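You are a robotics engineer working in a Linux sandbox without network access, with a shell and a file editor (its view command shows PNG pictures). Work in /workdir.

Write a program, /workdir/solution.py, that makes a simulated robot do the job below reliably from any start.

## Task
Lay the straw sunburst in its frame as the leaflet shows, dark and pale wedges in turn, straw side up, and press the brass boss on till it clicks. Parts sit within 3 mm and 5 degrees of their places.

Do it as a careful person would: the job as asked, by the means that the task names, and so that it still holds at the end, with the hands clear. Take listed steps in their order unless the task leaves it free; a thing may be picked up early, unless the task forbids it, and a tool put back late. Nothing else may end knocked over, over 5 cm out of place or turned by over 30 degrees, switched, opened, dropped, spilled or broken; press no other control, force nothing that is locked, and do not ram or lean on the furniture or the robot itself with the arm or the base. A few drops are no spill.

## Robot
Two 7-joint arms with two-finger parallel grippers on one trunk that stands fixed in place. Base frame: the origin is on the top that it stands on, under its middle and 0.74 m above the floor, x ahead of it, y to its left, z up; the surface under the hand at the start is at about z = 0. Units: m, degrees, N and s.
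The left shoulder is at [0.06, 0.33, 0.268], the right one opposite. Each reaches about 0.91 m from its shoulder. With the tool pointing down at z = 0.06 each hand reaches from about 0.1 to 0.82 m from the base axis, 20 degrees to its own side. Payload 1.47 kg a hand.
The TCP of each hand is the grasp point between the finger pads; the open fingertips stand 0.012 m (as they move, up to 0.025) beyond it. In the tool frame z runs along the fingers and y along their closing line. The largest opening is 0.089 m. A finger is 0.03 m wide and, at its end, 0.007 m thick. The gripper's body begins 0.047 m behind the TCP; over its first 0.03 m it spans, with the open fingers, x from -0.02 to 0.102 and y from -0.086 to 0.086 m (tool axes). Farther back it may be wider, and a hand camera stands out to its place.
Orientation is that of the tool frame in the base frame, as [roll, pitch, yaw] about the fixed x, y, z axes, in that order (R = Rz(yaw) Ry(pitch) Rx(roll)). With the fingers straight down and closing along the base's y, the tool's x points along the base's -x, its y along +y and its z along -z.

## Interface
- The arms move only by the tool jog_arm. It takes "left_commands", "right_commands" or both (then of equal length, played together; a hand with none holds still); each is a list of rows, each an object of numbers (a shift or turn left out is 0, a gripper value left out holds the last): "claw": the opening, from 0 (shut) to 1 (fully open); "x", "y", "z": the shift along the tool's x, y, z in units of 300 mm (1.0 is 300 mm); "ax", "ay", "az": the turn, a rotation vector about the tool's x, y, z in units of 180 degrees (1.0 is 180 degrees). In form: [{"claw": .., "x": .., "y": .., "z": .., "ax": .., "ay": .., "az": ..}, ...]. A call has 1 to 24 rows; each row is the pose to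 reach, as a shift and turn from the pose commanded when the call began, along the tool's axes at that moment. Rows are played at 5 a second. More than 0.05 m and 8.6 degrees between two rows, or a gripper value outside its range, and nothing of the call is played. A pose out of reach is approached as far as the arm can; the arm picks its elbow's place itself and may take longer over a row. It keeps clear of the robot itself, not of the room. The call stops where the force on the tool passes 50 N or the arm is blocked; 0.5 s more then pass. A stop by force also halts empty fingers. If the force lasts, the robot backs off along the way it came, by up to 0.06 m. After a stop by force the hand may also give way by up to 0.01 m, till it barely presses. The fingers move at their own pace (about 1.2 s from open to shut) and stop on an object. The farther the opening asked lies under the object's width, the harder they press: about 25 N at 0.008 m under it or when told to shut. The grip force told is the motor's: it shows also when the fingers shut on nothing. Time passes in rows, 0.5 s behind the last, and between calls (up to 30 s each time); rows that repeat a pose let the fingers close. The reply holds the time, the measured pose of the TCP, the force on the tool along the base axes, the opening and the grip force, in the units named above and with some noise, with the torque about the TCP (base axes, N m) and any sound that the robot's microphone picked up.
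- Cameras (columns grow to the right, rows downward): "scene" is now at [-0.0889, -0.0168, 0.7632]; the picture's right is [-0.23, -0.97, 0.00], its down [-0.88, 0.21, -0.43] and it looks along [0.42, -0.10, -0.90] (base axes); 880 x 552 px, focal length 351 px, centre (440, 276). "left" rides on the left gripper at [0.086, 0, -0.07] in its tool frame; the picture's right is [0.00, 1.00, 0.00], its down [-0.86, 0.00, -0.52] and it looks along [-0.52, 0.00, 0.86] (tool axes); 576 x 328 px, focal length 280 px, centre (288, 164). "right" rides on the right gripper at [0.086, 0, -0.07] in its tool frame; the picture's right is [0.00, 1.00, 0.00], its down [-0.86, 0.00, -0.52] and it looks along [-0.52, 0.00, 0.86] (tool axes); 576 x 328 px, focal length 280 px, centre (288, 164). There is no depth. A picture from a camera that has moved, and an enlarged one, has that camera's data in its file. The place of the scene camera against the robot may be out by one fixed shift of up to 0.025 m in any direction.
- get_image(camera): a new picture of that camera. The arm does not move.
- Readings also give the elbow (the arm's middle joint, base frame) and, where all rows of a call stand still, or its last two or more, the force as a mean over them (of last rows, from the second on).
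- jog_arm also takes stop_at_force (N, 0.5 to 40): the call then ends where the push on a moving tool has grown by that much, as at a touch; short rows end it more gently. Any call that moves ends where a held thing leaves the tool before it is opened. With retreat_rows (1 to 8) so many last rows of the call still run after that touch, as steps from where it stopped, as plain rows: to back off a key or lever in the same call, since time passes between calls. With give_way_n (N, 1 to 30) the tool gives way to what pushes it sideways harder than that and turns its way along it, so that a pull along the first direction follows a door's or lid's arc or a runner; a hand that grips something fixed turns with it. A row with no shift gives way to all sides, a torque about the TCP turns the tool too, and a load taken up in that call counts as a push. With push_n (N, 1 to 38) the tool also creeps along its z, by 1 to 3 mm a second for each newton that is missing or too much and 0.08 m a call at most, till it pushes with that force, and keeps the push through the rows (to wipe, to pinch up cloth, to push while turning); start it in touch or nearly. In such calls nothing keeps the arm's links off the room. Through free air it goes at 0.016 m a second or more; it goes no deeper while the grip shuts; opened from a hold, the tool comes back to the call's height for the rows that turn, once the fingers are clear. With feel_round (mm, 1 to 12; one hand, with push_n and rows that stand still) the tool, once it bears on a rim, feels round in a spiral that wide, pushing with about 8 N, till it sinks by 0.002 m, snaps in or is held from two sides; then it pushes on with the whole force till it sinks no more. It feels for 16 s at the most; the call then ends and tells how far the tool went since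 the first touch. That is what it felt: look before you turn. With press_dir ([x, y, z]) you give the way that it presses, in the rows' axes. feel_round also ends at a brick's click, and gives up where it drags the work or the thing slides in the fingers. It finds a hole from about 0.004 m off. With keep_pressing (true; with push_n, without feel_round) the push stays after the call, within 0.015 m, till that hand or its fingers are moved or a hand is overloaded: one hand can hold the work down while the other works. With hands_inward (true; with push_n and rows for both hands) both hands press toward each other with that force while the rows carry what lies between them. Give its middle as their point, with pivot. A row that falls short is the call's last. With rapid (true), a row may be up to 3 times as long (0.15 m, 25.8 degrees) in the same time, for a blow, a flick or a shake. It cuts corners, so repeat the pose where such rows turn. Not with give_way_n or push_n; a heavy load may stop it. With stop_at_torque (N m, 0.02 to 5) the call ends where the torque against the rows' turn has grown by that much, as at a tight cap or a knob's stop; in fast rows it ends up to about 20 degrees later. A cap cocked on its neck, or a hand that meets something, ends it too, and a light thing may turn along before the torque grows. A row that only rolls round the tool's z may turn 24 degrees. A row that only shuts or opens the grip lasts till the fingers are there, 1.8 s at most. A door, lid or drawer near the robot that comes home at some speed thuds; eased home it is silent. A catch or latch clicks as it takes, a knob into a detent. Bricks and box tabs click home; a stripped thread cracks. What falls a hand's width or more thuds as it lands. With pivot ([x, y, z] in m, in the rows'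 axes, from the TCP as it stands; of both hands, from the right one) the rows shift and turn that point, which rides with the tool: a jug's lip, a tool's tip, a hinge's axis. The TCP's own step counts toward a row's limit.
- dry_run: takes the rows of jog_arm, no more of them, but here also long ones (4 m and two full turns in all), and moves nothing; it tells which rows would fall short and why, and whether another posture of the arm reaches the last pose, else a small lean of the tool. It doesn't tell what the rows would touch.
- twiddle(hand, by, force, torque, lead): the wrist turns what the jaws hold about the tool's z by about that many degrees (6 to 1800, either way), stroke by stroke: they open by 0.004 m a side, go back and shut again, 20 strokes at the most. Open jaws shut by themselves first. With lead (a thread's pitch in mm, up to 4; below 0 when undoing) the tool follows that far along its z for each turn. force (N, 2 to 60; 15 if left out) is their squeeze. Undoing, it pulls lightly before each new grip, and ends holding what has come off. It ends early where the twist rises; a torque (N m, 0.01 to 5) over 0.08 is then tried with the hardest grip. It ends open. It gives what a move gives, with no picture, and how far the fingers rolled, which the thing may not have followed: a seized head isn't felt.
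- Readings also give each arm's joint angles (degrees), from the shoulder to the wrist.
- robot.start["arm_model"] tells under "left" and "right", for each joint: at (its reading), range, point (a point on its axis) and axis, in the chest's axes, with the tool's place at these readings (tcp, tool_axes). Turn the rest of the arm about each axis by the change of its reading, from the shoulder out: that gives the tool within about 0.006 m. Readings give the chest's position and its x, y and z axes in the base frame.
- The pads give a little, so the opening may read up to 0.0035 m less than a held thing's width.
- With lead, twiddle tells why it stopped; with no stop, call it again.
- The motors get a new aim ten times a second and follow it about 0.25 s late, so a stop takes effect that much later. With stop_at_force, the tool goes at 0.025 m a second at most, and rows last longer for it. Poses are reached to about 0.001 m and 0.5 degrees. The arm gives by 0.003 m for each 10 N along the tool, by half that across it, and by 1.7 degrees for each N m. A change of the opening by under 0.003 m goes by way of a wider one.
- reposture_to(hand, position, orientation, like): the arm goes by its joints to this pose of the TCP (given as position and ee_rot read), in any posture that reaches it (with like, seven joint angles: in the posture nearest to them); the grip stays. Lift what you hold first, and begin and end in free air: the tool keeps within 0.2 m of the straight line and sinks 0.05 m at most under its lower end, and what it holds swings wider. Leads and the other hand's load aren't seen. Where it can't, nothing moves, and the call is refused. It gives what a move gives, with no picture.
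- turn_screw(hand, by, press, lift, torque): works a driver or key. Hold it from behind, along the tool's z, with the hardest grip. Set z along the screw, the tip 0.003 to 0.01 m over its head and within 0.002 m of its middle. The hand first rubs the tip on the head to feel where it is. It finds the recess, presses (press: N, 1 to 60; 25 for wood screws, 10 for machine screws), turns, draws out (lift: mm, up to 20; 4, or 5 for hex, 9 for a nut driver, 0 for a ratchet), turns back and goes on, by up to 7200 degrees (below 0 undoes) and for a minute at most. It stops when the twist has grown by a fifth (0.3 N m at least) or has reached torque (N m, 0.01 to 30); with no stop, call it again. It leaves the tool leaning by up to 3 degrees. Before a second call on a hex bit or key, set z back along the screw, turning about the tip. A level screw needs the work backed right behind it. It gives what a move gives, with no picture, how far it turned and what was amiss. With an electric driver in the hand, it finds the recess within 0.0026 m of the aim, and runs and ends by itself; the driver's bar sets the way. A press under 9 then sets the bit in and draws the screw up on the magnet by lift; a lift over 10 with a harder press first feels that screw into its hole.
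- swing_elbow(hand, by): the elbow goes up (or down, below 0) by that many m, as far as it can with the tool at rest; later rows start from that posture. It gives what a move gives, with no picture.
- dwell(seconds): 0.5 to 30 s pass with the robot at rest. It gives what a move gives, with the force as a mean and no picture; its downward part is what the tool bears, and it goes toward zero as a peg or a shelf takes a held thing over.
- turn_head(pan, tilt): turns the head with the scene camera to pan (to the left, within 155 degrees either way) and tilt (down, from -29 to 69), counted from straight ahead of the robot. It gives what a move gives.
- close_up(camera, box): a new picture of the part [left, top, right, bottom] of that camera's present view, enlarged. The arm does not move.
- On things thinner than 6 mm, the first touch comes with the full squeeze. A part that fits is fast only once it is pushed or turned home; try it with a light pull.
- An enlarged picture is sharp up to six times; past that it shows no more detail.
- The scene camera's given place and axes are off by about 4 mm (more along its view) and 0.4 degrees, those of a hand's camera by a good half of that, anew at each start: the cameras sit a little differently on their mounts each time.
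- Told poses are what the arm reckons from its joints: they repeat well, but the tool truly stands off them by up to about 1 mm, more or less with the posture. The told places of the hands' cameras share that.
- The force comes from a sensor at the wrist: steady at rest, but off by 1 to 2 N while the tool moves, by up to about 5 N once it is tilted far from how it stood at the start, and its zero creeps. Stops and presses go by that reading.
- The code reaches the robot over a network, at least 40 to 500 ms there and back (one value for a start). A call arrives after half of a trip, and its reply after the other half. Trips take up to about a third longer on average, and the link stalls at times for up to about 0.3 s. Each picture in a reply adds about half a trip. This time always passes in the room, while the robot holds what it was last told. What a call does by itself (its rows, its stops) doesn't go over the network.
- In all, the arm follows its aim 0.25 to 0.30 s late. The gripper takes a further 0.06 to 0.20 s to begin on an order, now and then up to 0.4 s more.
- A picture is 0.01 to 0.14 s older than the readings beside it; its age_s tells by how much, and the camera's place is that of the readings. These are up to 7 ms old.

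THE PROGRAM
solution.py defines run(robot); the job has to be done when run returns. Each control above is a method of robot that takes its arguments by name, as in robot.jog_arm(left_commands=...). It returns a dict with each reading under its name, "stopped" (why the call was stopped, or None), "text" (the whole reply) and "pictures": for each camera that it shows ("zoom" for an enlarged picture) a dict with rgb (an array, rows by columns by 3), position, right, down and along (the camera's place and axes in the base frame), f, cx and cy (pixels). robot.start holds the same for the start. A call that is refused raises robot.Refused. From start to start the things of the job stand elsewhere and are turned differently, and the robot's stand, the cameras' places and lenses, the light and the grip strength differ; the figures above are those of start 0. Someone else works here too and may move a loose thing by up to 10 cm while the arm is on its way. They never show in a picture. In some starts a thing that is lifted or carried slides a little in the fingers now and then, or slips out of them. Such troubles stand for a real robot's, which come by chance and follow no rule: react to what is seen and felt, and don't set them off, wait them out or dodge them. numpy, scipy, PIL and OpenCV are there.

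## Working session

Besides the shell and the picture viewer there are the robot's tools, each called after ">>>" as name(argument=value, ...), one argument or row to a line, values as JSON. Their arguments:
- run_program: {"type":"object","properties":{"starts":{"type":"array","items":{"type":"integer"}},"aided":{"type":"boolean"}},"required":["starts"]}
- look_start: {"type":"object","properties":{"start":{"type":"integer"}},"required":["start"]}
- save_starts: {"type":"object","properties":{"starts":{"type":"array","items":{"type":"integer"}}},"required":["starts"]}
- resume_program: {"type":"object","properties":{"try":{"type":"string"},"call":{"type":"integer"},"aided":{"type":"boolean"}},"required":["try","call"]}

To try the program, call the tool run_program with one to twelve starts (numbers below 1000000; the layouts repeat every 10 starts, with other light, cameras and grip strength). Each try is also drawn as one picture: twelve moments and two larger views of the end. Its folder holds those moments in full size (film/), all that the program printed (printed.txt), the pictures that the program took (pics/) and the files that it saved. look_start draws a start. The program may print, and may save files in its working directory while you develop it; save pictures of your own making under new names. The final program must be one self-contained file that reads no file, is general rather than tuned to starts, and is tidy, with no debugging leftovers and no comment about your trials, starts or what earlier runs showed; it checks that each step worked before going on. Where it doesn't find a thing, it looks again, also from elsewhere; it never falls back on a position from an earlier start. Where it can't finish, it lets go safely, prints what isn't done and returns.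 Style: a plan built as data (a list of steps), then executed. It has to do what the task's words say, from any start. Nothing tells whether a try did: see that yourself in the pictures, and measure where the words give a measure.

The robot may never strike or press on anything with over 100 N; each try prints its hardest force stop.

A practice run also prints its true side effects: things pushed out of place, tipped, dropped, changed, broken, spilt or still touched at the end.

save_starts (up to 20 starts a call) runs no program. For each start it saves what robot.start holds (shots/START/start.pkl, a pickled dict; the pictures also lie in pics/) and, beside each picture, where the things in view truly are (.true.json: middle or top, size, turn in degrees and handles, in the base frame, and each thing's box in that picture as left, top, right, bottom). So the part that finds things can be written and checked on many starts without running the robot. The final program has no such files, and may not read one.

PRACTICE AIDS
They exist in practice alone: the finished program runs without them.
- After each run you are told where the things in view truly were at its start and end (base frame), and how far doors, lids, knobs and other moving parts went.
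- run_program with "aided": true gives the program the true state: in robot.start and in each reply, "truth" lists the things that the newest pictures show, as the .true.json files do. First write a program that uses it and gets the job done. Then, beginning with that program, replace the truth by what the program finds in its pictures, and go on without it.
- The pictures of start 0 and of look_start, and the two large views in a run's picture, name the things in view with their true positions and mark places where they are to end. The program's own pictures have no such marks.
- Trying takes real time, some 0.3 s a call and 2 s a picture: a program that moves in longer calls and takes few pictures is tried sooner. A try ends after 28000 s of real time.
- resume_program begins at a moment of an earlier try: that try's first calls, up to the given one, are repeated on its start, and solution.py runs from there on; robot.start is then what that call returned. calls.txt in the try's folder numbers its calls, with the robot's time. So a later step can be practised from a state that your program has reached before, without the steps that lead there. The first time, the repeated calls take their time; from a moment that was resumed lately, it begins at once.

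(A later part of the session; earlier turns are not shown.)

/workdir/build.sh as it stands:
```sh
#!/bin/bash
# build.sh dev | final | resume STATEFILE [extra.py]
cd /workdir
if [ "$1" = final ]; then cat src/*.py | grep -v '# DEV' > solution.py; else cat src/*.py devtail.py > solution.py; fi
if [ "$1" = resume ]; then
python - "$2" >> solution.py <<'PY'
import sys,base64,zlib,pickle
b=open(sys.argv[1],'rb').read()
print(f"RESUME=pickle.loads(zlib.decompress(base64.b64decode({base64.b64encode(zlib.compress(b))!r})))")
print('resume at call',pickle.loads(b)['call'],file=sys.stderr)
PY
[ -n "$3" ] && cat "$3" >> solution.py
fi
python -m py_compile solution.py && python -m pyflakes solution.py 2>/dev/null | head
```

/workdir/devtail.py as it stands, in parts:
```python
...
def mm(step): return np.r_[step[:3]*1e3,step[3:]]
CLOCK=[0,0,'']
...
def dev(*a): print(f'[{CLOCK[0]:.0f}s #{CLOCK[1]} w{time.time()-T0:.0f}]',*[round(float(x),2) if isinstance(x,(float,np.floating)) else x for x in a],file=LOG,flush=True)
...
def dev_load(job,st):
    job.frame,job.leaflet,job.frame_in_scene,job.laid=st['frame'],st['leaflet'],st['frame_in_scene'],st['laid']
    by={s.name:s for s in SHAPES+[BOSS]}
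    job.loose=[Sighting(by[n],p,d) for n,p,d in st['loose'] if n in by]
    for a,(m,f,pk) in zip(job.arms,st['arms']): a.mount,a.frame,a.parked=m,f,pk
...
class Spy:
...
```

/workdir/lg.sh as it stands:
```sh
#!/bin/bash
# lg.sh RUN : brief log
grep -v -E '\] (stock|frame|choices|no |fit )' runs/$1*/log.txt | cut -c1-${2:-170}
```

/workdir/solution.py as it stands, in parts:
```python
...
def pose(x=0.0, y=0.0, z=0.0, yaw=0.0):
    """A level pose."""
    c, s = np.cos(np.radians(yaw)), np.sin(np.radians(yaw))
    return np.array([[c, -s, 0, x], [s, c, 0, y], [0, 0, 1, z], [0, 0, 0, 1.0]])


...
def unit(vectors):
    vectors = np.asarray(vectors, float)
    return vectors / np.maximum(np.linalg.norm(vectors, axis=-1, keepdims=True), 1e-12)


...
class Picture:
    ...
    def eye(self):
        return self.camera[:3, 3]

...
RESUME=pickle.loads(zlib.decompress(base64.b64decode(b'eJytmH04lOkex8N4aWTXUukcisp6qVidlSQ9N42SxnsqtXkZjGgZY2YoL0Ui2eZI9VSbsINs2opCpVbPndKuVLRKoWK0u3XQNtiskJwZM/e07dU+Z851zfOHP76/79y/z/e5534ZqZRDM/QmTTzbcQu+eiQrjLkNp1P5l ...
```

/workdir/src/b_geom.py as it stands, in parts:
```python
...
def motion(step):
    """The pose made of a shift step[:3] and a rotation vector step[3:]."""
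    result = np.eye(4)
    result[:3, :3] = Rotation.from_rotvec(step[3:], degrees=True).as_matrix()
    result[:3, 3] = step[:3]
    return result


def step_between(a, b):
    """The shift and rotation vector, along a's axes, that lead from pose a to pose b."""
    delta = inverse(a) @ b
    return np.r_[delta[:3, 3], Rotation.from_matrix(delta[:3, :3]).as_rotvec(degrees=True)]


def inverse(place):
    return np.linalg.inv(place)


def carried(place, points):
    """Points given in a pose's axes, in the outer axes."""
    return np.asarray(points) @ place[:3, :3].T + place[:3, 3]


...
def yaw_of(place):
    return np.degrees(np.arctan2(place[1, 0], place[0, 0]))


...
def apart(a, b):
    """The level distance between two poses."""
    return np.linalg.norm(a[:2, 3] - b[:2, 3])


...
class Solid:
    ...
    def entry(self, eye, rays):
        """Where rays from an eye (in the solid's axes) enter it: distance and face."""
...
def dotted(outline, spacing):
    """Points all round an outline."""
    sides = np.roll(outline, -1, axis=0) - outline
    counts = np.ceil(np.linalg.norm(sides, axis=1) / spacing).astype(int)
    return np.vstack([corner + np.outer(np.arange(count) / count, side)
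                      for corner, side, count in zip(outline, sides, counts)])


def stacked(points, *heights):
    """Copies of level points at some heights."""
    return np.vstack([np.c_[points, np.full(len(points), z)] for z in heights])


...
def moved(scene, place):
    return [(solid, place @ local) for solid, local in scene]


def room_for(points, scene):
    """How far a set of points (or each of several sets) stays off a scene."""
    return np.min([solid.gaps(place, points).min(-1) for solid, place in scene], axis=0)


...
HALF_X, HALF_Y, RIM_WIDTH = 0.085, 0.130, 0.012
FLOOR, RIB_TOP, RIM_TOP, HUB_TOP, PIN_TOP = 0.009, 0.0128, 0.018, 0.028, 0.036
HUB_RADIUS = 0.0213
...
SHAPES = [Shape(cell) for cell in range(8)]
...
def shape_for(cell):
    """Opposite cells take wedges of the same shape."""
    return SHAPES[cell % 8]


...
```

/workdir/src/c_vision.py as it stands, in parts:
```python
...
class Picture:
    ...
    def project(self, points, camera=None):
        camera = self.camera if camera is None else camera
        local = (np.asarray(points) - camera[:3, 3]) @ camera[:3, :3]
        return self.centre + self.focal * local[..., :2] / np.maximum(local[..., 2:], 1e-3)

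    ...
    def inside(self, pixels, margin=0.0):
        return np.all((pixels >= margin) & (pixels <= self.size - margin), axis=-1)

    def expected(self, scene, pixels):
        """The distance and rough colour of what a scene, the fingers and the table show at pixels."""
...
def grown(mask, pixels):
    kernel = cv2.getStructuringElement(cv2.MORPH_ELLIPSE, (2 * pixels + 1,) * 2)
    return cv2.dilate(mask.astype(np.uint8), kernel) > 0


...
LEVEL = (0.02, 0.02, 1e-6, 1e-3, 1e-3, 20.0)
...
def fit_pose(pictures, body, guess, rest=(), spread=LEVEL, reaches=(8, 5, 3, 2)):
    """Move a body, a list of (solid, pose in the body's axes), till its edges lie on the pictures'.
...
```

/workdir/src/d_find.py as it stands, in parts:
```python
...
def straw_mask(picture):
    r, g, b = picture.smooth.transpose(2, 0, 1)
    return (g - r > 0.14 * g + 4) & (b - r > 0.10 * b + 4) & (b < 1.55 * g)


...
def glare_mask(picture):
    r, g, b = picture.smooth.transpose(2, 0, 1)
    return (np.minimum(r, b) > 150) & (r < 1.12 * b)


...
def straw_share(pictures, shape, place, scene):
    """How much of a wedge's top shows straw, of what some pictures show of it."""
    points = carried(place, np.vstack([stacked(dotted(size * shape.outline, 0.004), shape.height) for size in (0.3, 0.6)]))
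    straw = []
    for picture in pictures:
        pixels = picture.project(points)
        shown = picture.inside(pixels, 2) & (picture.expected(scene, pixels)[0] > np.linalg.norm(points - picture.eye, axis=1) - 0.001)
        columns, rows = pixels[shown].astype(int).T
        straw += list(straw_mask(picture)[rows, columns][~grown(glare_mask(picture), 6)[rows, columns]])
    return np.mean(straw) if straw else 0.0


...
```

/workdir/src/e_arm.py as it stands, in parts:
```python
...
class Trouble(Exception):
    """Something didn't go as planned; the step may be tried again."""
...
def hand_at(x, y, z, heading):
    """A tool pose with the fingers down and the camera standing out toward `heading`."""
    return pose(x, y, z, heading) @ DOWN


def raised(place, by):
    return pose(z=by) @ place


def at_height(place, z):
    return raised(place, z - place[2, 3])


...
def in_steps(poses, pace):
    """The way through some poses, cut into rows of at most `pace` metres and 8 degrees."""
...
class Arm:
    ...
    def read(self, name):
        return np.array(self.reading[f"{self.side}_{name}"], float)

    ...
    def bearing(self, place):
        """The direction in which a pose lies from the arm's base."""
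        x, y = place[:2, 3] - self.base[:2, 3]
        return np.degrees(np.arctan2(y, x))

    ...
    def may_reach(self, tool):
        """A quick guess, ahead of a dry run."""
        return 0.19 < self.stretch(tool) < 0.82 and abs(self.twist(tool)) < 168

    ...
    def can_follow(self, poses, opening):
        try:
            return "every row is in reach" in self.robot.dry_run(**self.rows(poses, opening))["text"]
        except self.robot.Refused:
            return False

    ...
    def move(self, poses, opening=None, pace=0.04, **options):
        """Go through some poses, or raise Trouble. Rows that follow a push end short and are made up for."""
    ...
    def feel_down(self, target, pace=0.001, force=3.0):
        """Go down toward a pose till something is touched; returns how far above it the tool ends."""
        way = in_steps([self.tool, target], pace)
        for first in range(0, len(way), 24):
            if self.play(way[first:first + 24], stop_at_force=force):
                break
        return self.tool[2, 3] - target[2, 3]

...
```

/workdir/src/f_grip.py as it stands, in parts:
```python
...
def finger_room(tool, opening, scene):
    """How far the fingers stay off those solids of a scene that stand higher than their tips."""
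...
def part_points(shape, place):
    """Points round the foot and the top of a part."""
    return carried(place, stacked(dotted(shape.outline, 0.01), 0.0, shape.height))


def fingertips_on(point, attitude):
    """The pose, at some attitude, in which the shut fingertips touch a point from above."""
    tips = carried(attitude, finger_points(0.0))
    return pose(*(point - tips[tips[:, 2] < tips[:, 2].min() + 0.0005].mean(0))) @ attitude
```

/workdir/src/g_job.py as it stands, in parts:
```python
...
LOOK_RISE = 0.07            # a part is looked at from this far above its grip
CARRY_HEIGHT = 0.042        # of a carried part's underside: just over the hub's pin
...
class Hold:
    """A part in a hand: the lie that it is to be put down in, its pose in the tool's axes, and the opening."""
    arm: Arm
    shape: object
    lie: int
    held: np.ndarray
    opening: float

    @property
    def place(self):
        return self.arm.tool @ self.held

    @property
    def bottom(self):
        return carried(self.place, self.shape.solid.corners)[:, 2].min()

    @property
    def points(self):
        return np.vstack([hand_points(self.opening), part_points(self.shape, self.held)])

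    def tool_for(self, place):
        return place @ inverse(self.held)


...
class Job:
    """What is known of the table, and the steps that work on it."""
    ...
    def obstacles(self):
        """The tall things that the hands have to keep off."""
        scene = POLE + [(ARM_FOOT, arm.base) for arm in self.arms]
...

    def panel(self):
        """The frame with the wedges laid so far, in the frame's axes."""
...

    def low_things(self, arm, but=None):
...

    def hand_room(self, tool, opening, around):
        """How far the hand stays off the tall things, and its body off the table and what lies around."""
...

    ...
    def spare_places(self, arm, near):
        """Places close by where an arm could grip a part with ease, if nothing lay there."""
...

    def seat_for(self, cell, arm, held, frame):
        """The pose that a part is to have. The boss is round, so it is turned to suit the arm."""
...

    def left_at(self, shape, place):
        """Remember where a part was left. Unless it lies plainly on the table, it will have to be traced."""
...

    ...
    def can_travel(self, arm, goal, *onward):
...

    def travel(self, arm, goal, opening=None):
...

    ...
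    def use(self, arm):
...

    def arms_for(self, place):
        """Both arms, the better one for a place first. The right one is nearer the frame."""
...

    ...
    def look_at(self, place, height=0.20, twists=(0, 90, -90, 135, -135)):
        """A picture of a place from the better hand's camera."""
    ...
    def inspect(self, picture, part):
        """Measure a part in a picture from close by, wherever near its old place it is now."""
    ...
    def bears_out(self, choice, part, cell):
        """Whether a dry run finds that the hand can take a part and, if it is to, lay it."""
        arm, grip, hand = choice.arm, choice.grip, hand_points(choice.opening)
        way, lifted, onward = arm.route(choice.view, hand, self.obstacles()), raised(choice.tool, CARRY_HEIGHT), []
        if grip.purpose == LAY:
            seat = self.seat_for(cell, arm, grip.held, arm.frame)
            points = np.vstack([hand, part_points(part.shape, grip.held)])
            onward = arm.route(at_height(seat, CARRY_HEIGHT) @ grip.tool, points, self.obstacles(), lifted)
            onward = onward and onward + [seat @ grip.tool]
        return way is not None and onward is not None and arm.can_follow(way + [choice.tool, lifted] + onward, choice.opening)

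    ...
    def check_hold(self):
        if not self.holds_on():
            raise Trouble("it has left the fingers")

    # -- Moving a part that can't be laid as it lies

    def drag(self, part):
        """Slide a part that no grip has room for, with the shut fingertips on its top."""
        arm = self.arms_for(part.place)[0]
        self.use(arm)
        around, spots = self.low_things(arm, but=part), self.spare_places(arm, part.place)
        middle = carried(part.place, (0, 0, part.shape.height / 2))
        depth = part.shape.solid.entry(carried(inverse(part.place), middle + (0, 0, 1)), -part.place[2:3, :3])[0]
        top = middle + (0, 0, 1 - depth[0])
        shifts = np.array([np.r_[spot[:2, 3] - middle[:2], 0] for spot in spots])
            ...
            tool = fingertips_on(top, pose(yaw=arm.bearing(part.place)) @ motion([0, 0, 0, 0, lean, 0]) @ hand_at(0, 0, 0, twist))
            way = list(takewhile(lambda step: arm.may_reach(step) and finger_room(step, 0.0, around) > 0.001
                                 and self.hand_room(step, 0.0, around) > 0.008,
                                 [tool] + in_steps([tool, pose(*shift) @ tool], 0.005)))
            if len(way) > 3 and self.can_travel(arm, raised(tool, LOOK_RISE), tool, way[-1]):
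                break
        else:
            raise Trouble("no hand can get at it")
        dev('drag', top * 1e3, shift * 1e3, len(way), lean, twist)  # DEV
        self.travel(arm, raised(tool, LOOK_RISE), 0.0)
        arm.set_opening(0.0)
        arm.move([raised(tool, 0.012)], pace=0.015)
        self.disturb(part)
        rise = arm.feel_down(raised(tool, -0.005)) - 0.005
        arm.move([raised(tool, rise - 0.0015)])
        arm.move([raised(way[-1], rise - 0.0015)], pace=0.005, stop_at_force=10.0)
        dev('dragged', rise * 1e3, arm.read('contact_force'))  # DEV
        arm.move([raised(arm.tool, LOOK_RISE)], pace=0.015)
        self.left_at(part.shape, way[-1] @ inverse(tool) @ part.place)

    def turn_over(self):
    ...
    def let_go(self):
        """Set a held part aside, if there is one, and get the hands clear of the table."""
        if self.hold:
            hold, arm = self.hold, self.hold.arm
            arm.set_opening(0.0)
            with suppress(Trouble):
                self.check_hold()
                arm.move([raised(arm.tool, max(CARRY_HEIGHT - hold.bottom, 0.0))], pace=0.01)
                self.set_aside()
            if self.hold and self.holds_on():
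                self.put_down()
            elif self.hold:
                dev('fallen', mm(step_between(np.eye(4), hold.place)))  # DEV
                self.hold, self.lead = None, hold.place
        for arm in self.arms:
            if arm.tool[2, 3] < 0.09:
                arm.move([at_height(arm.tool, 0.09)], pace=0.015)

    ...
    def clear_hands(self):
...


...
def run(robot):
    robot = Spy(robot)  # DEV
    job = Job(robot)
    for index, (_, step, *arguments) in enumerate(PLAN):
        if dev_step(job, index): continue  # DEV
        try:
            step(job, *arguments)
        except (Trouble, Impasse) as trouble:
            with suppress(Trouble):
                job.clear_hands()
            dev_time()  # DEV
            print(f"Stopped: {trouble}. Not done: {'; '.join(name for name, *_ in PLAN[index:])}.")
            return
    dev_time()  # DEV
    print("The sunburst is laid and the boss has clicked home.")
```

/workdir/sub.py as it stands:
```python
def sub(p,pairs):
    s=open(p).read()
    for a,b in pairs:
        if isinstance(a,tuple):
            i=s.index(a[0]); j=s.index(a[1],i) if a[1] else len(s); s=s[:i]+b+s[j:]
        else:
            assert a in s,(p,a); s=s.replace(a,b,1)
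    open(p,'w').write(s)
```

View /workdir/runs/021_start8/film.png

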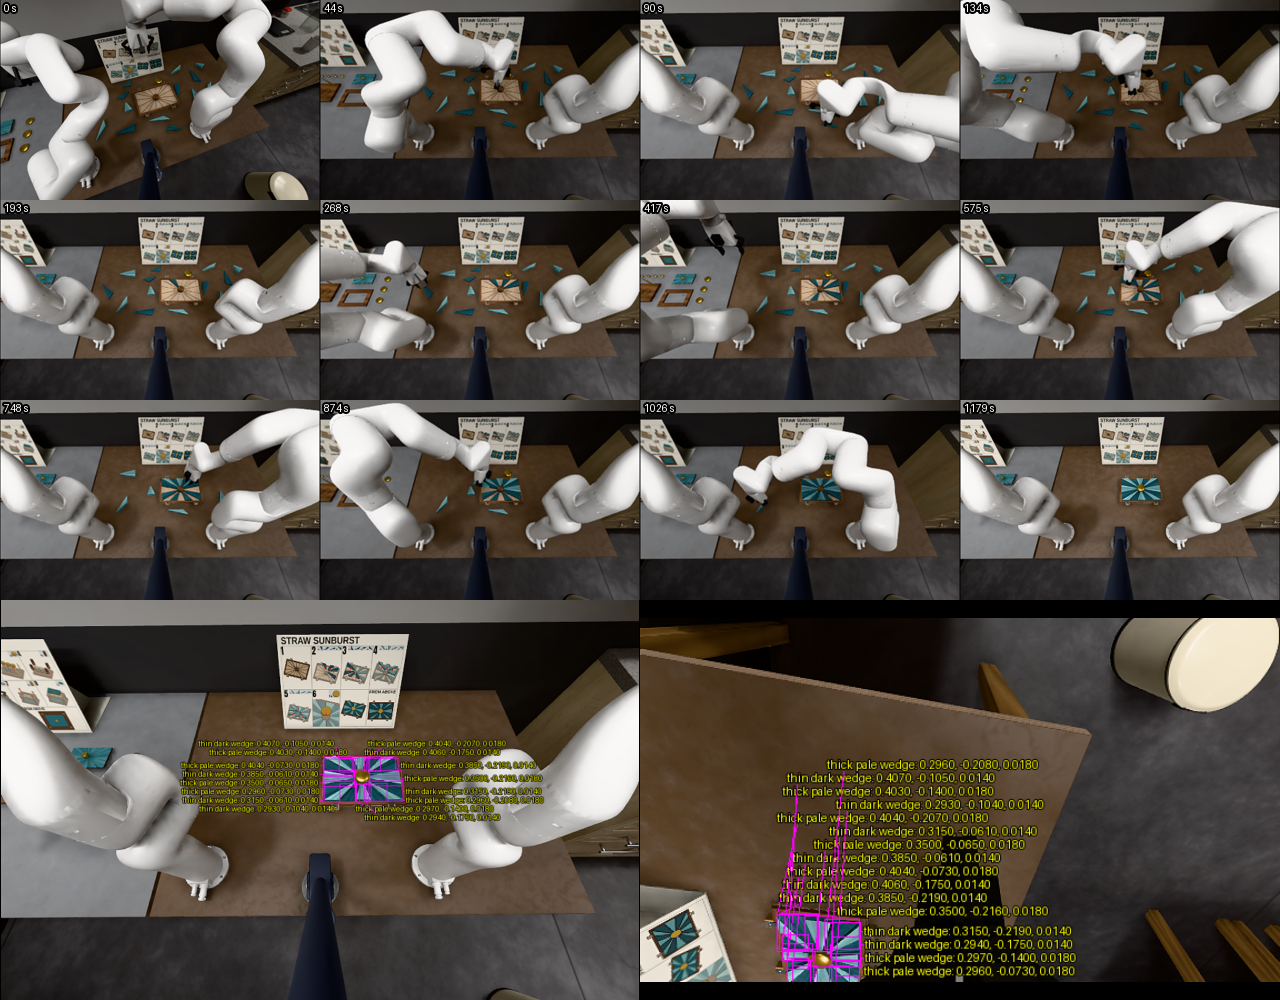

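```bash
cd /workdir && ls runs/021_start8 | head -30; grep -E '^ *(31[0-6]|32[6-9]|33[0-3]) ' runs/021_start8/calls.txt | cut -c1-250; sed -n 1,30p runs/021_start8/log.txt | cut -c1-200;  ./lg.sh 021_start8 200 | grep -n -A14 TROUBLE | tail -75
```

```text
calls.txt
case_01.pkl
case_02.pkl
case_03.pkl
case_04.pkl
case_05.pkl
film
film.png
log.txt
pics
printed.txt
solution.py
state_10.pkl
state_11.pkl
state_12.pkl
state_13.pkl
state_14.pkl
state_15.pkl
state_16.pkl
state_17.pkl
state_18.pkl
state_19.pkl
state_20.pkl
state_21.pkl
state_22.pkl
state_23.pkl
310 515.2 s jog_arm
311 516.3 s jog_arm
312 517.9 s jog_arm
313 521.6 s jog_arm
314 522.6 s jog_arm
315 523.9 s jog_arm
316 525.5 s jog_arm
326 545.3 s dry_run
327 548.5 s jog_arm
328 549.6 s jog_arm
329 551.1 s jog_arm
330 554.8 s jog_arm
331 555.8 s jog_arm
332 557.5 s jog_arm
333 559.3 s jog_arm
[500s #305 w741] ===== 3
[500s #305 w741] part dark wedge 3 [ 377.5  -315.      0.      0.      0.    -18.25] 2.0
[500s #305 w741] choices right lay 0
[500s #305 w741] choices left lay 0
[500s #305 w743] choices right shift 0
[500s #305 w744] choices left shift 0
[507s #308 w755] stock 13 found 3(376,-314,0,-18;1.7) 6(300,-533,0,-24;2.8) 4(266,-408,0,178;2.7) 1(190,-88,0,-103;4.8)
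[507s #308 w755] fit 1.0 141 [ 1.39 -0.28 -0.    0.   -0.    0.1 ] []
[507s #308 w755] choices right lay 0
[507s #308 w755] choices left lay 0
[507s #308 w757] choices right shift 0
[507s #308 w759] choices left shift 0
[507s #309 w767] drag [ 377.24 -314.95   10.  ] [  2.76 -25.05   0.  ] 7 0 0
[524s #315 w784] TROUBLE the right arm stopped short (stopped in row 3 (right hand): the force on the tool changed by as much as was asked; the commanded pose now lies on the row's line, as far along 
[536s #325 w805] case 1 dark wedge 3
[536s #325 w809] traced [2.15 2.15 2.14 2.13] [2.07 2.07 2.07 2.07 2.07] [0.99 0.99 0.99 0.99 0.99] 449 lie 0 tilt 0.0 [ 378.06 -318.08   -0.  ] -18.3
[536s #325 w809] off seat 3 [325.19 148.39   9.  ]
[536s #325 w809] part dark wedge 3 [ 378.06 -318.08   -0.     -0.     -0.    -18.3 ] 1.0
[536s #325 w809] choices right lay 0
[536s #325 w809] choices left lay 0
[536s #325 w811] choices right shift 0
[536s #325 w813] choices left shift 0
[536s #326 w822] drag [ 378.06 -318.08   10.  ] [  1.94 -21.92   0.  ] 6 0 0
[558s #332 w844] dragged -0.46 [-1.4  2.9  8.4]
[559s #333 w847] part dark wedge 3 [ 380.  -340.     0.     0.     0.   -18.3] 3.0
[559s #333 w847] choices right lay 20
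[559s #334 w848] chosen lay 0.0 (0, 0) grip [-15.    -1.27 -29.  ] open 12.0 twist 17.54
[561s #336 w852] stock 13 found 3(379,-340,0,-20;1.4) 4(266,-408,0,178;2.7) 1(250,-523,0,176;4.2) boss(466,-209,0,7;5.7)
[561s #336 w852] fit 0.95 128 [ 0.53  0.36 -0.    0.   -0.    0.35] []
[561s #336 w852] choices right lay 20
4:[524s #315 w784] TROUBLE the right arm stopped short (stopped in row 3 (right hand): the force on the tool changed by as much as was asked; the commanded pose now lies on the row's line, as far along 
5-[536s #325 w805] case 1 dark wedge 3
6-[536s #325 w809] traced [2.15 2.15 2.14 2.13] [2.07 2.07 2.07 2.07 2.07] [0.99 0.99 0.99 0.99 0.99] 449 lie 0 tilt 0.0 [ 378.06 -318.08   -0.  ] -18.3
7-[536s #325 w809] off seat 3 [325.19 148.39   9.  ]
8-[536s #325 w809] part dark wedge 3 [ 378.06 -318.08   -0.     -0.     -0.    -18.3 ] 1.0
9-[536s #326 w822] drag [ 378.06 -318.08   10.  ] [  1.94 -21.92   0.  ] 6 0 0
10-[558s #332 w844] dragged -0.46 [-1.4  2.9  8.4]
11-[559s #333 w847] part dark wedge 3 [ 380.  -340.     0.     0.     0.   -18.3] 3.0
12-[559s #334 w848] chosen lay 0.0 (0, 0) grip [-15.    -1.27 -29.  ] open 12.0 twist 17.54
13-[561s #337 w853] chosen lay 0.0 (0, 0) grip [-15.    -1.27 -29.  ] open 12.0 twist 19.33
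14-[570s #343 w867] gripped 32.77 33.2 [-0.24 -0.07 -0.5  -0.4   0.2   0.  ] [-16.2  -4.9  16.6 162.5   2.6  22.1  17.8]
15-[575s #346 w880] held 0.81 149 [ 4.91  0.03 -0.01 -0.01  0.04  0.39] tilt 0.16 op 30.8
16-[581s #351 w895] held 0.83 133 [ 0.28 -0.21  0.01 -0.    0.04 -0.16] tilt 0.12 op 30.8
17-[588s #355 w908] down 0.88 -0.3 [ 0.66 -0.05 -3.87  0.25  0.    0.02] [ 10.2  11.3  28.  141.  -10.9  29.2 -19.7]
18-[593s #359 w916] seated 3 0.99 133 [-0.69 -0.11 -0.    0.   -0.    0.23]
--
115:[840s #552 w1401] TROUBLE it has left the fingers
116-[840s #553 w1402]   >> jog_arm stopped in row 1 (left hand): the held thing left the tool; the commanded pose is now the measured one
117-[840s #553 w1402] fallen [490.63 217.73  40.9   -0.33   0.29 -84.4 ]
118-[850s #563 w1420] case 2 pale wedge 4
119-[850s #563 w1424] traced [1.79 1.79 1.76 1.8 ] [ 1.72  1.72  1.72  1.72 -8.25] [0.96 0.96 0.96 0.96 0.16] 373 lie 0 tilt 0.0 [491.28 218.23  -0.  ] -85.2
120-[850s #563 w1424] off seat 4 [402.87 197.69   9.  ]
121-[850s #563 w1424] part pale wedge 4 [491.28 218.23  -0.    -0.    -0.   -85.2 ] 1.0
122-[850s #564 w1429] chosen lay 0.74 (0, 0) grip [-11.     0.   -35.61] open 12.0 twist 72.01
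123-[868s #571 w1447] gripped 37.67 38.0 [-0.17  0.75  0.11 -0.    0.4   0.  ] [  7.9  14.6   5.  135.   -1.7  30.3 -71. ]
124-[876s #575 w1467] held 0.98 157 [ 0.27 -0.04 -0.08 -0.   -0.02 -0.07] tilt 0.16 op 38.0
125-[880s #578 w1476] held 0.95 166 [-0.56 -0.5  -0.04  0.   -0.01  0.06] tilt 0.2 op 38.0
126-[885s #580 w1485] down 0.67 -0.3 [ 0.05 -0.13 -3.67  0.11  0.13  0.06] [ 49.   20.3   4.5 124.   -3.2  36.2 145.9]
127-[890s #584 w1493] seated 4 0.99 75 [-0.72  0.    0.    0.   -0.    0.24]
128-[890s #584 w1493] off seat 4 [0.83 0.28 0.  ]
129-[890s #584 w1493] ===== 6
--
145:[956s #626 w1612] TROUBLE the right arm stopped short (stopped in row 7 (right hand): the held thing left the tool; the commanded pose is now the measured one)
146-[957s #627 w1613] fallen [ 289.73 -140.82   42.75    0.32   -0.31 -179.95]
147-[968s #637 w1632] case 3 pale wedge 0
148-[968s #637 w1636] traced [0.93 0.9  0.86 0.9 ] [ 0.83  0.83  0.83  0.84 -8.11] [0.84 0.84 0.84 0.84 0.07] 117 lie 0 tilt 0.36 [310.93 -48.22  26.28] 172.37
149-[968s #637 w1636] off seat 8 [24.28 95.5  17.46]
150-[968s #637 w1636] part pale wedge 0 [310.93 -48.22  26.28  -0.37  -0.39 172.37] 1.0
151-[976s #640 w1647] chosen lay 1.15 (0, 0) grip [-11.    -0.   -35.78] open 12.0 twist -125.4
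152-[992s #648 w1669] gripped 35.77 35.6 [ 0.5   0.16  0.3   0.08  0.22 -0.03] [  45.5    1.7    1.5  146.7    0.    31.5 -125.5]
153-[994s #651 w1677] held 0.99 141 [-0.19 -0.16  0.03  0.01 -0.    0.28] tilt 0.25 op 35.6
154-[1000s #656 w1691] held 1.0 161 [ 0.48  0.3   0.06  0.    0.01 -0.02] tilt 0.29 op 35.6
155-[1007s #660 w1706] down 0.22 -0.3 [-0.09  0.15 -3.22  0.23 -0.34  0.04] [  41.5   -7.7   -3.3  161.8   -1.9   26.1 -139.9]
156-[1012s #664 w1714] seated 8 1.0 46 [-0.16  0.03  0.   -0.    0.   -0.22]
157-[1012s #664 w1714] off seat 8 [0.26 0.17 0.  ]
158-[1012s #664 w1714] ===== 10
159-[1012s #664 w1714] part pale wedge 2 [246.8  234.69   0.     0.     0.   -32.75] 1.16
--
164:[1034s #677 w1751] TROUBLE the right arm stopped short (stopped in row 8 (right hand): the held thing left the tool; the commanded pose is now the measured one)
165-[1035s #678 w1753] fallen [264.63  72.87  43.02   0.03  -0.15 -67.63]
166-[1046s #688 w1772] case 4 pale wedge 2
167-[1046s #688 w1776] traced [0.63 0.63 0.64 0.63] [  0.61   0.61   0.61   0.61 -10.85] [1. 1. 1. 1. 0.] 172 lie 0 tilt 0.0 [257.31 196.07  -0.  ] -45.61
168-[1046s #688 w1776] off seat 10 [357.9  360.37   9.  ]
169-[1046s #688 w1776] part pale wedge 2 [257.31 196.07  -0.     0.     0.   -45.61] 1.0
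170-[1060s #692 w1796] chosen lay 0.0 (0, 0) grip [-15.     1.5  -36.49] open 12.0 twist 11.81
171-[1069s #697 w1810] gripped 20.19 20.4 [ 0.42  0.06 -0.51  0.1  -0.2   0.29] [ 25.9 -24.6  11.9 177.8  10.7  26.8 -18.7]
172-[1074s #700 w1823] held 0.91 137 [ 0.16 -0.24 -0.03  0.01 -0.02  0.37] tilt 0.12 op 20.4
173-[1080s #705 w1838] held 0.91 156 [ 0.21  0.24 -0.01  0.   -0.    0.06] tilt 0.09 op 20.4
174-[1088s #709 w1853] down 0.75 -0.3 [ 0.24  0.18 -3.75 -0.04  0.13 -0.22] [ 45.1  37.   23.8 100.  -19.6  47.1 -51.9]
175-[1093s #713 w1862] seated 10 0.94 50 [ 0.07 -0.06  0.    0.   -0.    0.02]
176-[1093s #713 w1862] off seat 10 [0.08 0.08 0.  ]
177-[1114s #725 w1896] shares [1. 1. 1. 1. 1. 1. 1. 1. 1. 1. 1. 1. 1. 0. 1. 1.]
178-[1114s #725 w1896] ===== 6
```

```bash
cd /workdir && ./lg.sh 021_start8 200 | sed -n '129,145p;177,220p'
```

```text
[890s #584 w1493] ===== 6
[890s #584 w1493] part pale wedge 6 [ 192.   -122.75    0.     -0.     -0.    -96.75] 2.16
[899s #588 w1508] chosen lay 1.03 (0, 0) grip [-15.    -1.5  -36.49] open 12.0 twist 155.41
[903s #591 w1517] chosen lay 0.98 (0, 0) grip [-15.    -1.5  -36.49] open 12.0 twist 154.72
[913s #597 w1529] gripped 20.19 20.4 [-0.25 -0.35 -0.21  0.2  -0.1  -0.12] [  9.  -24.9  61.5 168.4  44.3  31.7 124.4]
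[922s #601 w1550] held 0.98 152 [-0.37 -0.18  0.01  0.01 -0.01 -0.08] tilt 0.14 op 20.4
[928s #606 w1564] held 0.98 166 [-0.02 -0.4   0.04  0.02  0.02  0.11] tilt 0.1 op 20.4
[935s #610 w1577] down 0.17 -0.3 [ 0.11  0.27 -3.17 -0.05  0.18 -0.05] [ 32.   -1.5  14.2 154.3   1.   27.2 -85.1]
[940s #614 w1585] seated 6 1.0 67 [-0.61  0.12  0.   -0.    0.    0.09]
[940s #614 w1585] off seat 6 [0.63 0.21 0.  ]
[940s #614 w1585] ===== 8
[940s #614 w1585] part pale wedge 0 [ 339.24   60.      0.     -0.     -0.   -174.25] 1.93
[940s #615 w1586] chosen lay 0.73 (0, 0) grip [-15.     0.   -35.95] open 12.0 twist -132.66
[942s #618 w1591] chosen lay 0.73 (0, 0) grip [-15.     0.   -35.95] open 12.0 twist -133.85
[952s #624 w1604] gripped 33.54 33.5 [ 0.1  -0.31 -0.45 -0.4   0.1  -0.15] [  36.4   22.2   16.7  124.2  -10.3   34.6 -126.8]
[956s #626 w1612]   >> jog_arm stopped in row 7 (right hand): the held thing left the tool; the commanded pose is now the measured one
[956s #626 w1612] TROUBLE the right arm stopped short (stopped in row 7 (right hand): the held thing left the tool; the commanded pose is now the measured one)
[1114s #725 w1896] shares [1. 1. 1. 1. 1. 1. 1. 1. 1. 1. 1. 1. 1. 0. 1. 1.]
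[1114s #725 w1896] ===== 6
[1123s #734 w1913] case 5 pale wedge 6
[1123s #734 w1917] traced [-0.22 -0.23 -0.27 -0.3 ] [-0.31 -0.31 -1.64 -1.71  0.41] [0.2  0.16 0.13 0.18 0.99] 310 lie 0 tilt 2.16 [290.82 -68.88   8.64] 130.4
[1123s #734 w1917] off seat 6 [0.55 0.64 0.95]
[1123s #734 w1917] ===== boss
[1123s #734 w1917] part brass boss [ 491.  -208.5    0.     0.     0.    -1.5] 1.82
[1123s #735 w1922] chosen lay 0.47 (15, 0) grip [  0.     0.   -24.51] open 12.0 twist 2.25
[1131s #738 w1929] chosen lay 0.09 (15, 0) grip [  0.     0.   -24.51] open 12.0 twist 6.64
[1140s #743 w1945] gripped 53.79 53.6 [-0.16 -0.06 -0.19 -0.3   0.3   0.29] [ -2.8  18.   17.8 133.6 -11.7  29.4  15.7]
[1144s #746 w1957] held 0.78 79 [ 0.09 -0.34  0.04  0.    0.05 -0.  ] tilt 0.42 op 53.6
[1148s #750 w1968] held 0.81 83 [-0.16  0.18  0.02 -0.01  0.03 -0.01] tilt 0.34 op 53.6
[1153s #754 w1980] boss down 8.26
[1155s #755 w1986]   >> jog_arm the right tool went since the first touch: [0.0005, 0.0, -0.0008]
[1155s #755 w1986]   >> jog_arm heard: snap
[1155s #755 w1986]   >> jog_arm stopped in row 8 (right hand): it sank and bears again, or is held from two sides; the commanded pose is now the measured one
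[1155s #755 w1986] boss at stopped in row 8 (right hand): it sank and bears again, or is held from two sides; the commanded pose is now the measured one [ 0.89  0.51 28.57  0.24 -0.17 19.17]
[1171s #763 w2010] press 15 -0.76 [ 0.19  0.2   0.86 -0.2  -0.2  -0.21] [True, False]
[1178s #766 w2021] time {'dwell': 1, 'n_dwell': 1, 'dry_run': 130, 'n_dry_run': 86, 'jog_arm': 947, 'n_jog_arm': 298, 'get_image': 91, 'n_get_image': 62, 'reposture_to': 61, 'n_reposture_to': 15} cpu 
```

```bash
cd /workdir && cat > tmp/e.py <<'EOF'
from sub import sub
sub('src/g_job.py',[('''        rise = arm.feel_down(raised(tool, -0.005)) - 0.005
        arm.move([raised(tool, rise - 0.0015)])
        arm.move([raised(way[-1], rise - 0.0015)], pace=0.005, stop_at_force=10.0)
        dev('dragged', rise * 1e3, arm.read('contact_force'))  # DEV
        arm.move([raised(arm.tool, LOOK_RISE)], pace=0.015)
        self.left_at(part.shape, way[-1] @ inverse(tool) @ part.place)
''','''        if abs(arm.feel_down(raised(tool, -0.005)) - 0.005) > 0.004:
            raise Trouble("the fingertips didn't meet its top")
        slide = way[-1] @ inverse(tool)
        dev('touched', mm(step_between(tool, arm.tool)), arm.read('contact_force'))  # DEV
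        arm.move([slide @ arm.tool], pace=0.004, push_n=6)
        dev('dragged', mm(step_between(way[-1], arm.tool)), arm.read('contact_force'))  # DEV
        arm.move([raised(arm.tool, LOOK_RISE)], pace=0.015)
        self.left_at(part.shape, slide @ part.place)
''')])
sub('src/d_find.py',[('''        straw += list(straw_mask(picture)[rows, columns][~grown(glare_mask(picture), 6)[rows, columns]])
''','''        seen, dazzled = straw_mask(picture)[rows, columns], grown(glare_mask(picture), 6)[rows, columns]
        straw += list(seen[seen | ~dazzled])
''')])
EOF
PYTHONPATH=. python tmp/e.py; cat > x2.py <<'EOF'
def run(robot):
    robot=Spy(robot); job=Job(robot); dev_load(job,RESUME); CLOCK[1]+=RESUME['call']
    for shape in (SHAPES[3],SHAPES[4],SHAPES[6]):
        for k in range(2 if shape is SHAPES[3] else 1):
          try:
            part=min((p for p in job.loose if p.shape is shape),key=lambda p:apart(p.place,job.frame))
            part=job.inspect(job.look_at(part.place,0.14),part)
            job.drag(part); exp=job.loose[-1]
            new=job.inspect(job.look_at(exp.place,0.14),exp)
            dev('RESULT',shape.name,mm(step_between(part.place,exp.place)),mm(step_between(exp.place,new.place)))
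          except Trouble as t: dev('TROUBLE',t); job.let_go()
EOF
./build.sh resume runs/018_start8/state_10.pkl x2.py
```

```text
resume at call 304
```

>>> resume_program(
  try="018_start8",
  call=304,
  aided=true,
)

```text
start 8: the program ran to its end; ended at 574 s after 53 calls; force stops 0; side effects: none; picture: runs/022_start8/film.png
truly, at the start (base frame, m): thick pale wedge middle [0.28, -0.408, 0.009], turned 178.0 degrees; thin dark wedge middle [0.446, -0.484, 0.005], turned -177.0 degrees; thick pale wedge middle [0.192, -0.114, 0.009], turned -96.0 degrees; thick pale wedge middle [0.345, 0.061, 0.009], turned -173.0 degrees; thin dark wedge middle [0.534, 0.022, 0.005], turned -75.0 degrees; thick pale wedge middle [0.545, -0.376, 0.009], turned -66.0 degrees; thin dark wedge middle [0.366, -0.312, 0.005], turned -18.0 degrees; thick pale wedge middle [0.489, 0.233, 0.009], turned -85.0 degrees; thin dark wedge middle [0.193, 0.097, 0.005], turned -90.0 degrees; thick pale wedge middle [0.295, -0.531, 0.009], turned -23.0 degrees; thin dark wedge middle [0.445, 0.068, 0.005], turned 121.0 degrees; thick pale wedge middle [0.53, -0.575, 0.009], turned -139.0 degrees; thin dark wedge middle [0.11, -0.177, 0.005], turned 63.0 degrees; thick pale wedge middle [0.243, 0.238, 0.009], turned -33.0 degrees; brass boss middle [0.49, -0.209, 0.009], turned 59.0 degrees; sunburst leaflet middle [0.679, -0.076, 0.133], turned -90.0 degrees
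truly, at the end (base frame, m): thin dark wedge middle [0.315, -0.219, 0.014], turned -113.0 degrees; thick pale wedge middle [0.31, -0.419, 0.009], turned 178.0 degrees; thin dark wedge middle [0.385, -0.219, 0.014], turned -67.0 degrees; thick pale wedge middle [0.18, -0.094, 0.009], turned -97.0 degrees; thick pale wedge middle [0.345, 0.061, 0.009], turned -173.0 degrees; thin dark wedge middle [0.294, -0.175, 0.014], turned -150.0 degrees; thick pale wedge middle [0.545, -0.376, 0.009], turned -66.0 degrees; thin dark wedge middle [0.35, -0.337, 0.005], turned -22.0 degrees; thick pale wedge middle [0.489, 0.233, 0.009], turned -85.0 degrees; thin dark wedge middle [0.193, 0.097, 0.005], turned -90.0 degrees; thick pale wedge middle [0.295, -0.531, 0.009], turned -23.0 degrees; thin dark wedge middle [0.293, -0.104, 0.014], turned 150.0 degrees; thick pale wedge middle [0.53, -0.575, 0.009], turned -139.0 degrees; thin dark wedge middle [0.407, -0.105, 0.014], turned 30.0 degrees; thick pale wedge middle [0.243, 0.238, 0.009], turned -33.0 degrees; caddy collar middle [0.3, 0.83, 0.005], turned -90.0 degrees
```

```bash
cd /workdir && ./lg.sh 022_start8 200
```

```text
[503s #309 w11] drag [ 377.33 -315.08   10.  ] [  2.67 -24.92   0.  ] 7 0 0
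[513s #313 w24] touched [0.26 0.23 0.36 0.1  0.1  0.19] [-0.5  0.4  0.8]
[516s #314 w29] dragged [ 1.13 -0.65  0.46 -0.2   0.2   0.09] [-0.5  2.2  4.7]
[519s #318 w35] RESULT dark wedge 3 [ 10.29 -22.86   0.    -0.     0.    -0.  ] [ 0.13  0.07 -0.   -0.   -0.   -3.74]
[521s #322 w42] drag [ 379.96 -339.94   10.  ] [-19.96  -0.06   0.  ] 5 0 0
[531s #326 w55] touched [ 0.45  0.14  0.36  0.1  -0.1   0.22] [-0.5  0.2  0.9]
[532s #327 w58] dragged [ 3.82  0.58  0.16  0.1   0.5  -0.28] [1.9 0.2 5.2]
[536s #331 w66] RESULT dark wedge 3 [-18.5   -7.48   0.     0.     0.    -0.  ] [ 0.85  0.01  0.   -0.   -0.    0.35]
[538s #335 w72] drag [ 267.07 -408.26   18.  ] [ 32.93 -11.74   0.  ] 8 0 0
[548s #339 w86] touched [ 0.07 -0.19  0.36  0.1  -0.1  -0.21] [0.  0.4 0.5]
[550s #340 w92] dragged [ 0.71 -0.38  0.56  0.1  -0.   -0.21] [-0.3  1.5  5.5]
[554s #344 w100] RESULT pale wedge 4 [-33.22  10.91  -0.    -0.    -0.    -0.  ] [ 3.15 -0.91  0.    0.    0.   -0.04]
[559s #348 w110] drag [ 192.72 -120.48   18.  ] [-12.72  20.48   0.  ] 6 0 0
[568s #352 w123] touched [ 0.05 -0.06  0.26 -0.1   0.2   0.07] [0.2 0.  1.2]
[570s #353 w128] dragged [ 0.66  0.29  0.26 -0.2   0.1   0.07] [ 1.4 -2.   6.6]
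[573s #357 w135] RESULT pale wedge 6 [-19.01 -14.83  -0.    -0.     0.    -0.  ] [ 0.88  0.31  0.    0.    0.   -0.5 ]
```

```bash
cd /workdir && cat > tmp/e.py <<'EOF'
from sub import sub
sub('src/g_job.py',[('''    opening: float

    @property
    def place(self):
        return self.arm.tool @ self.held
''','''    opening: float

    def __post_init__(self):
        self.last_felt = self.place

    @property
    def place(self):
        return self.arm.tool @ self.held

    @property
    def lost_at(self):
        """About where the part is if it has slipped out: the arm goes on a little before it stops."""
        back = self.last_felt[:3, 3] - self.place[:3, 3]
        return pose(*unit(back) * min(np.linalg.norm(back) / 2, 0.08)) @ self.place
'''),('''            raise Trouble("it has left the fingers")
''','''            raise Trouble("it has left the fingers")
        self.hold.last_felt = self.hold.place
'''),('''                dev('fallen', mm(step_between(np.eye(4), hold.place)))  # DEV
                self.hold, self.lead = None, hold.place
''','''                dev('fallen', mm(step_between(np.eye(4), hold.place)), hold.lost_at[:3, 3] * 1e3)  # DEV
                self.hold, self.lead = None, hold.lost_at
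''')])
EOF
PYTHONPATH=. python tmp/e.py; ./build.sh final; wc solution.py; awk 'length>120 {print FILENAME":"FNR": "length}' solution.py | wc -l; grep -n '' src/*.py | grep -v '# DEV' | awk -F: '{l=$0; sub(/^[^:]*:[^:]*:/,"",l); if (length(l)>120) print $0}'; python - <<'EOF'
import re,ast
s=open('/workdir/solution.py').read()
t=ast.parse(s)
names=set()
for n in ast.walk(t):
    if isinstance(n,(ast.FunctionDef,ast.ClassDef)): names.add(n.name)
    if isinstance(n,ast.Name) and isinstance(n.ctx,ast.Store): names.add(n.id)
    if isinstance(n,ast.Attribute) and isinstance(n.ctx,ast.Store): names.add(n.attr)
    if isinstance(n,ast.alias): names.add(n.asname or n.name)
    if isinstance(n,ast.arg): names.add(n.arg)
print([n for n in names if len(re.findall(r'\b'+n+r'\b',s))<2])
EOF
python -m pyflakes --version
```

```text
 2001 11332 96362 solution.py
9
src/d_find.py:157:    points = carried(place, np.vstack([stacked(dotted(size * shape.outline, 0.004), shape.height) for size in (0.3, 0.6)]))
src/d_find.py:161:        shown = picture.inside(pixels, 2) & (picture.expected(scene, pixels)[0] > np.linalg.norm(points - picture.eye, axis=1) - 0.001)
src/d_trace.py:84:    level = fit_pose(pictures, [(shape.solid, inverse(lie))], pose(*lying[:2, 3], 0, yaw_of(lying)), scene, LEVEL, (4, 3, 2))
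src/g_job.py:97:        return moved(self.panel(), arm.frame) + [(part.shape.solid, part.place) for part in self.loose if part is not but]
src/g_job.py:332:        return way is not None and onward is not None and arm.can_follow(way + [choice.tool, lifted] + onward, choice.opening)
src/g_job.py:424:        for shift, lean, twist in product(shifts[np.argsort(-merit)[:4]], (0, 12, 20, 28), (0, 90, -90, 45, -45, 135, -135)):
src/g_job.py:425:            tool = fingertips_on(top, pose(yaw=arm.bearing(part.place)) @ motion([0, 0, 0, 0, lean, 0]) @ hand_at(0, 0, 0, twist))
src/g_job.py:569:            self.travel(arm, self.hold.tool_for(at_height(self.seat_for(cell, arm, grip.held, arm.frame), CARRY_HEIGHT)))
src/g_job.py:721:        shares = {cell: straw_share(pictures, shape_for(cell), frame @ place, panel) for cell, place in self.laid.items()}
['RIB_TOP', '__post_init__']
python3.13: No module named pyflakes
```

```bash
cd /workdir && ls shots && cat > tmp/e.py <<'EOF'
from sub import sub
sub('src/b_geom.py',[('FLOOR, RIB_TOP, RIM_TOP, HUB_TOP, PIN_TOP = 0.009, 0.0128, 0.018, 0.028, 0.036','FLOOR, RIM_TOP, HUB_TOP, PIN_TOP = 0.009, 0.018, 0.028, 0.036')])
sub('src/d_find.py',[('''    points = carried(place, np.vstack([stacked(dotted(size * shape.outline, 0.004), shape.height) for size in (0.3, 0.6)]))
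    straw = []
''','''    rings = np.vstack([dotted(size * shape.outline, 0.004) for size in (0.3, 0.6)])
    points, straw = carried(place, stacked(rings, shape.height)), []
'''),('''        pixels = picture.project(points)
        shown = picture.inside(pixels, 2) & (picture.expected(scene, pixels)[0] > np.linalg.norm(points - picture.eye, axis=1) - 0.001)
''','''        pixels, distance = picture.project(points), np.linalg.norm(points - picture.eye, axis=1)
        shown = picture.inside(pixels, 2) & (picture.expected(scene, pixels)[0] > distance - 0.001)
''')])
sub('src/d_trace.py',[('''    level = fit_pose(pictures, [(shape.solid, inverse(lie))], pose(*lying[:2, 3], 0, yaw_of(lying)), scene, LEVEL, (4, 3, 2))
''','''    flat = pose(*lying[:2, 3], 0, yaw_of(lying))
    level = fit_pose(pictures, [(shape.solid, inverse(lie))], flat, scene, LEVEL, (4, 3, 2))
''')])
sub('src/g_job.py',[('''        return moved(self.panel(), arm.frame) + [(part.shape.solid, part.place) for part in self.loose if part is not but]
''','''        parts = [(part.shape.solid, part.place) for part in self.loose if part is not but]
        return moved(self.panel(), arm.frame) + parts
'''),('''        return way is not None and onward is not None and arm.can_follow(way + [choice.tool, lifted] + onward, choice.opening)
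''','''        return None not in (way, onward) and arm.can_follow(way + [choice.tool, lifted] + onward, choice.opening)
'''),(('''    def drag(self, part):''','''        dev('drag', top'''),'''    def roomy_shifts(self, arm, part):
        """Straight shifts that would give a part more room, best first."""
        shifts = np.array([(*spot[:2, 3] - part.place[:2, 3], 0) for spot in self.spare_places(arm, part.place)])
        outline, things = part_points(part.shape, part.place), self.low_things(arm, but=part) + self.obstacles()
        outline[:, 2] = outline[:, 2].min() + 0.004
        room = np.array([room_for(outline + share * shifts[:, None], things) for share in np.linspace(0, 1, 8)])
        merit = (np.minimum(room[-1], 0.025) + 3 * np.minimum(room.min(0) - np.minimum(room[0], 0.003), 0)
                 - 0.08 * np.linalg.norm(shifts, axis=1))
        return shifts[np.argsort(-merit)[:4]]

    def stroke_for(self, arm, part):
        """The first and last pose of a stroke that slides a part with the shut fingertips on its top."""
        around, over = self.low_things(arm, but=part), carried(part.place, (0, 0, part.shape.height / 2)) + (0, 0, 1)
        top = over - (0, 0, part.shape.solid.entry(carried(inverse(part.place), over), -part.place[2:3, :3])[0][0])

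        def has_room(tool):
            return (arm.may_reach(tool) and finger_room(tool, 0.0, around) > 0.001
                    and self.hand_room(tool, 0.0, around) > 0.008)

        leans, twists = (0, 12, 20, 28), (0, 90, -90, 45, -45, 135, -135)
        for shift, lean, twist in product(self.roomy_shifts(arm, part), leans, twists):
            attitude = pose(yaw=arm.bearing(part.place)) @ motion([0, 0, 0, 0, lean, 0]) @ hand_at(0, 0, 0, twist)
            tool = fingertips_on(top, attitude)
            way = list(takewhile(has_room, [tool] + in_steps([tool, pose(*shift) @ tool], 0.005)))
            if len(way) > 3 and self.can_travel(arm, raised(tool, LOOK_RISE), tool, way[-1]):
                return tool, way[-1]
        raise Trouble("no hand can get at it")

    def drag(self, part):
        """Slide a part that no grip has room for."""
        arm = self.arms_for(part.place)[0]
        self.use(arm)
        tool, end = self.stroke_for(arm, part)
'''),
('''        slide = way[-1] @ inverse(tool)
''','''        slide = end @ inverse(tool)
'''),('mm(step_between(way[-1], arm.tool))','mm(step_between(end, arm.tool))'),
('''            self.travel(arm, self.hold.tool_for(at_height(self.seat_for(cell, arm, grip.held, arm.frame), CARRY_HEIGHT)))
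''','''            seat = self.seat_for(cell, arm, grip.held, arm.frame)
            self.travel(arm, self.hold.tool_for(at_height(seat, CARRY_HEIGHT)))
'''),('''        shares = {cell: straw_share(pictures, shape_for(cell), frame @ place, panel) for cell, place in self.laid.items()}
''','''        shares = {cell: straw_share(pictures, shape_for(cell), frame @ place, panel)
                  for cell, place in self.laid.items()}
''')])
EOF
cat sub.py; PYTHONPATH=. python tmp/e.py; grep -n -A22 'def drag' src/g_job.py
```

```text
0
1
2
3
4
5
6
7
8
9
def sub(p,pairs):
    s=open(p).read()
    for a,b in pairs:
        if isinstance(a,tuple):
            i=s.index(a[0]); j=s.index(a[1],i) if a[1] else len(s); s=s[:i]+b+s[j:]
        else:
            assert a in s,(p,a); s=s.replace(a,b,1)
    open(p,'w').write(s)
438:    def drag(self, part):
439-        """Slide a part that no grip has room for."""
440-        arm = self.arms_for(part.place)[0]
441-        self.use(arm)
442-        tool, end = self.stroke_for(arm, part)
443-        dev('drag', top * 1e3, shift * 1e3, len(way), lean, twist)  # DEV
444-        self.travel(arm, raised(tool, LOOK_RISE), 0.0)
445-        arm.set_opening(0.0)
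446-        arm.move([raised(tool, 0.012)], pace=0.015)
447-        self.disturb(part)
448-        if abs(arm.feel_down(raised(tool, -0.005)) - 0.005) > 0.004:
449-            raise Trouble("the fingertips didn't meet its top")
450-        slide = end @ inverse(tool)
451-        dev('touched', mm(step_between(tool, arm.tool)), arm.read('contact_force'))  # DEV
452-        arm.move([slide @ arm.tool], pace=0.004, push_n=6)
453-        dev('dragged', mm(step_between(end, arm.tool)), arm.read('contact_force'))  # DEV
454-        arm.move([raised(arm.tool, LOOK_RISE)], pace=0.015)
455-        self.left_at(part.shape, slide @ part.place)
456-
457-    def turn_over(self):
458-        """Pass the held wedge to the other hand, which takes it from the straw side."""
459-        hold, giver = self.hold, self.hold.arm
460-        taker = next(arm for arm in self.arms if arm is not giver)
```

```bash
cd /workdir && cat > tmp/e.py <<'EOF'
from sub import sub
sub('src/g_job.py',[("dev('drag', top * 1e3, shift * 1e3, len(way), lean, twist)","dev('drag', mm(step_between(np.eye(4), tool)), mm(step_between(tool, end)))"),
('''        except (Trouble, Impasse) as trouble:
            with suppress(Trouble):
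                job.clear_hands()
''','''        except Exception as trouble:
            import traceback; dev(traceback.format_exc())  # DEV
            with suppress(Trouble):
                job.clear_hands()
''')])
EOF
PYTHONPATH=. python tmp/e.py; ./build.sh final; awk 'length>120' solution.py; cat t5.py
```

```text
exec(open('dev.py').read())
ims=[]
for f in [f'shots/{s}/pics/000_scene.png' for s in range(10)]+['runs/011_start1/pics/234_scene.png','runs/010_start1/pics/015_scene.png']:
    p=pic(f); t=time.time(); F=find_frame(p,.03); z=F[2,3]; p.camera=pose(z=-z)@p.camera; F=pose(z=-z)@F; L=find_leaflet(p); t=time.time()-t
    a=fit_pose([p],whole(FRAME_SOLIDS),F) if F is not None else None
    b=fit_pose([p],whole([LEAFLET]),L,spread=(.02,.02,1e-6,1e-3,5,3)) if L is not None else None
    print(f[:12],round(t,1),round(z*1e3,1),F is not None and (mm(step_between(np.eye(4),F))[[0,1,5]],round(a.support,2),a.count),L is not None and (mm(step_between(np.eye(4),L))[[0,1,2,5]],mm(step_between(L,b.place))[[0,1,4]],round(b.support,2),b.count))
    ims.append(draw(p,([(LEAFLET,L)] if L is not None else [])+(whole(FRAME_SOLIDS[:1],F) if F is not None else []),k=1)[:330,200:700])
sheet(ims,4)
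```

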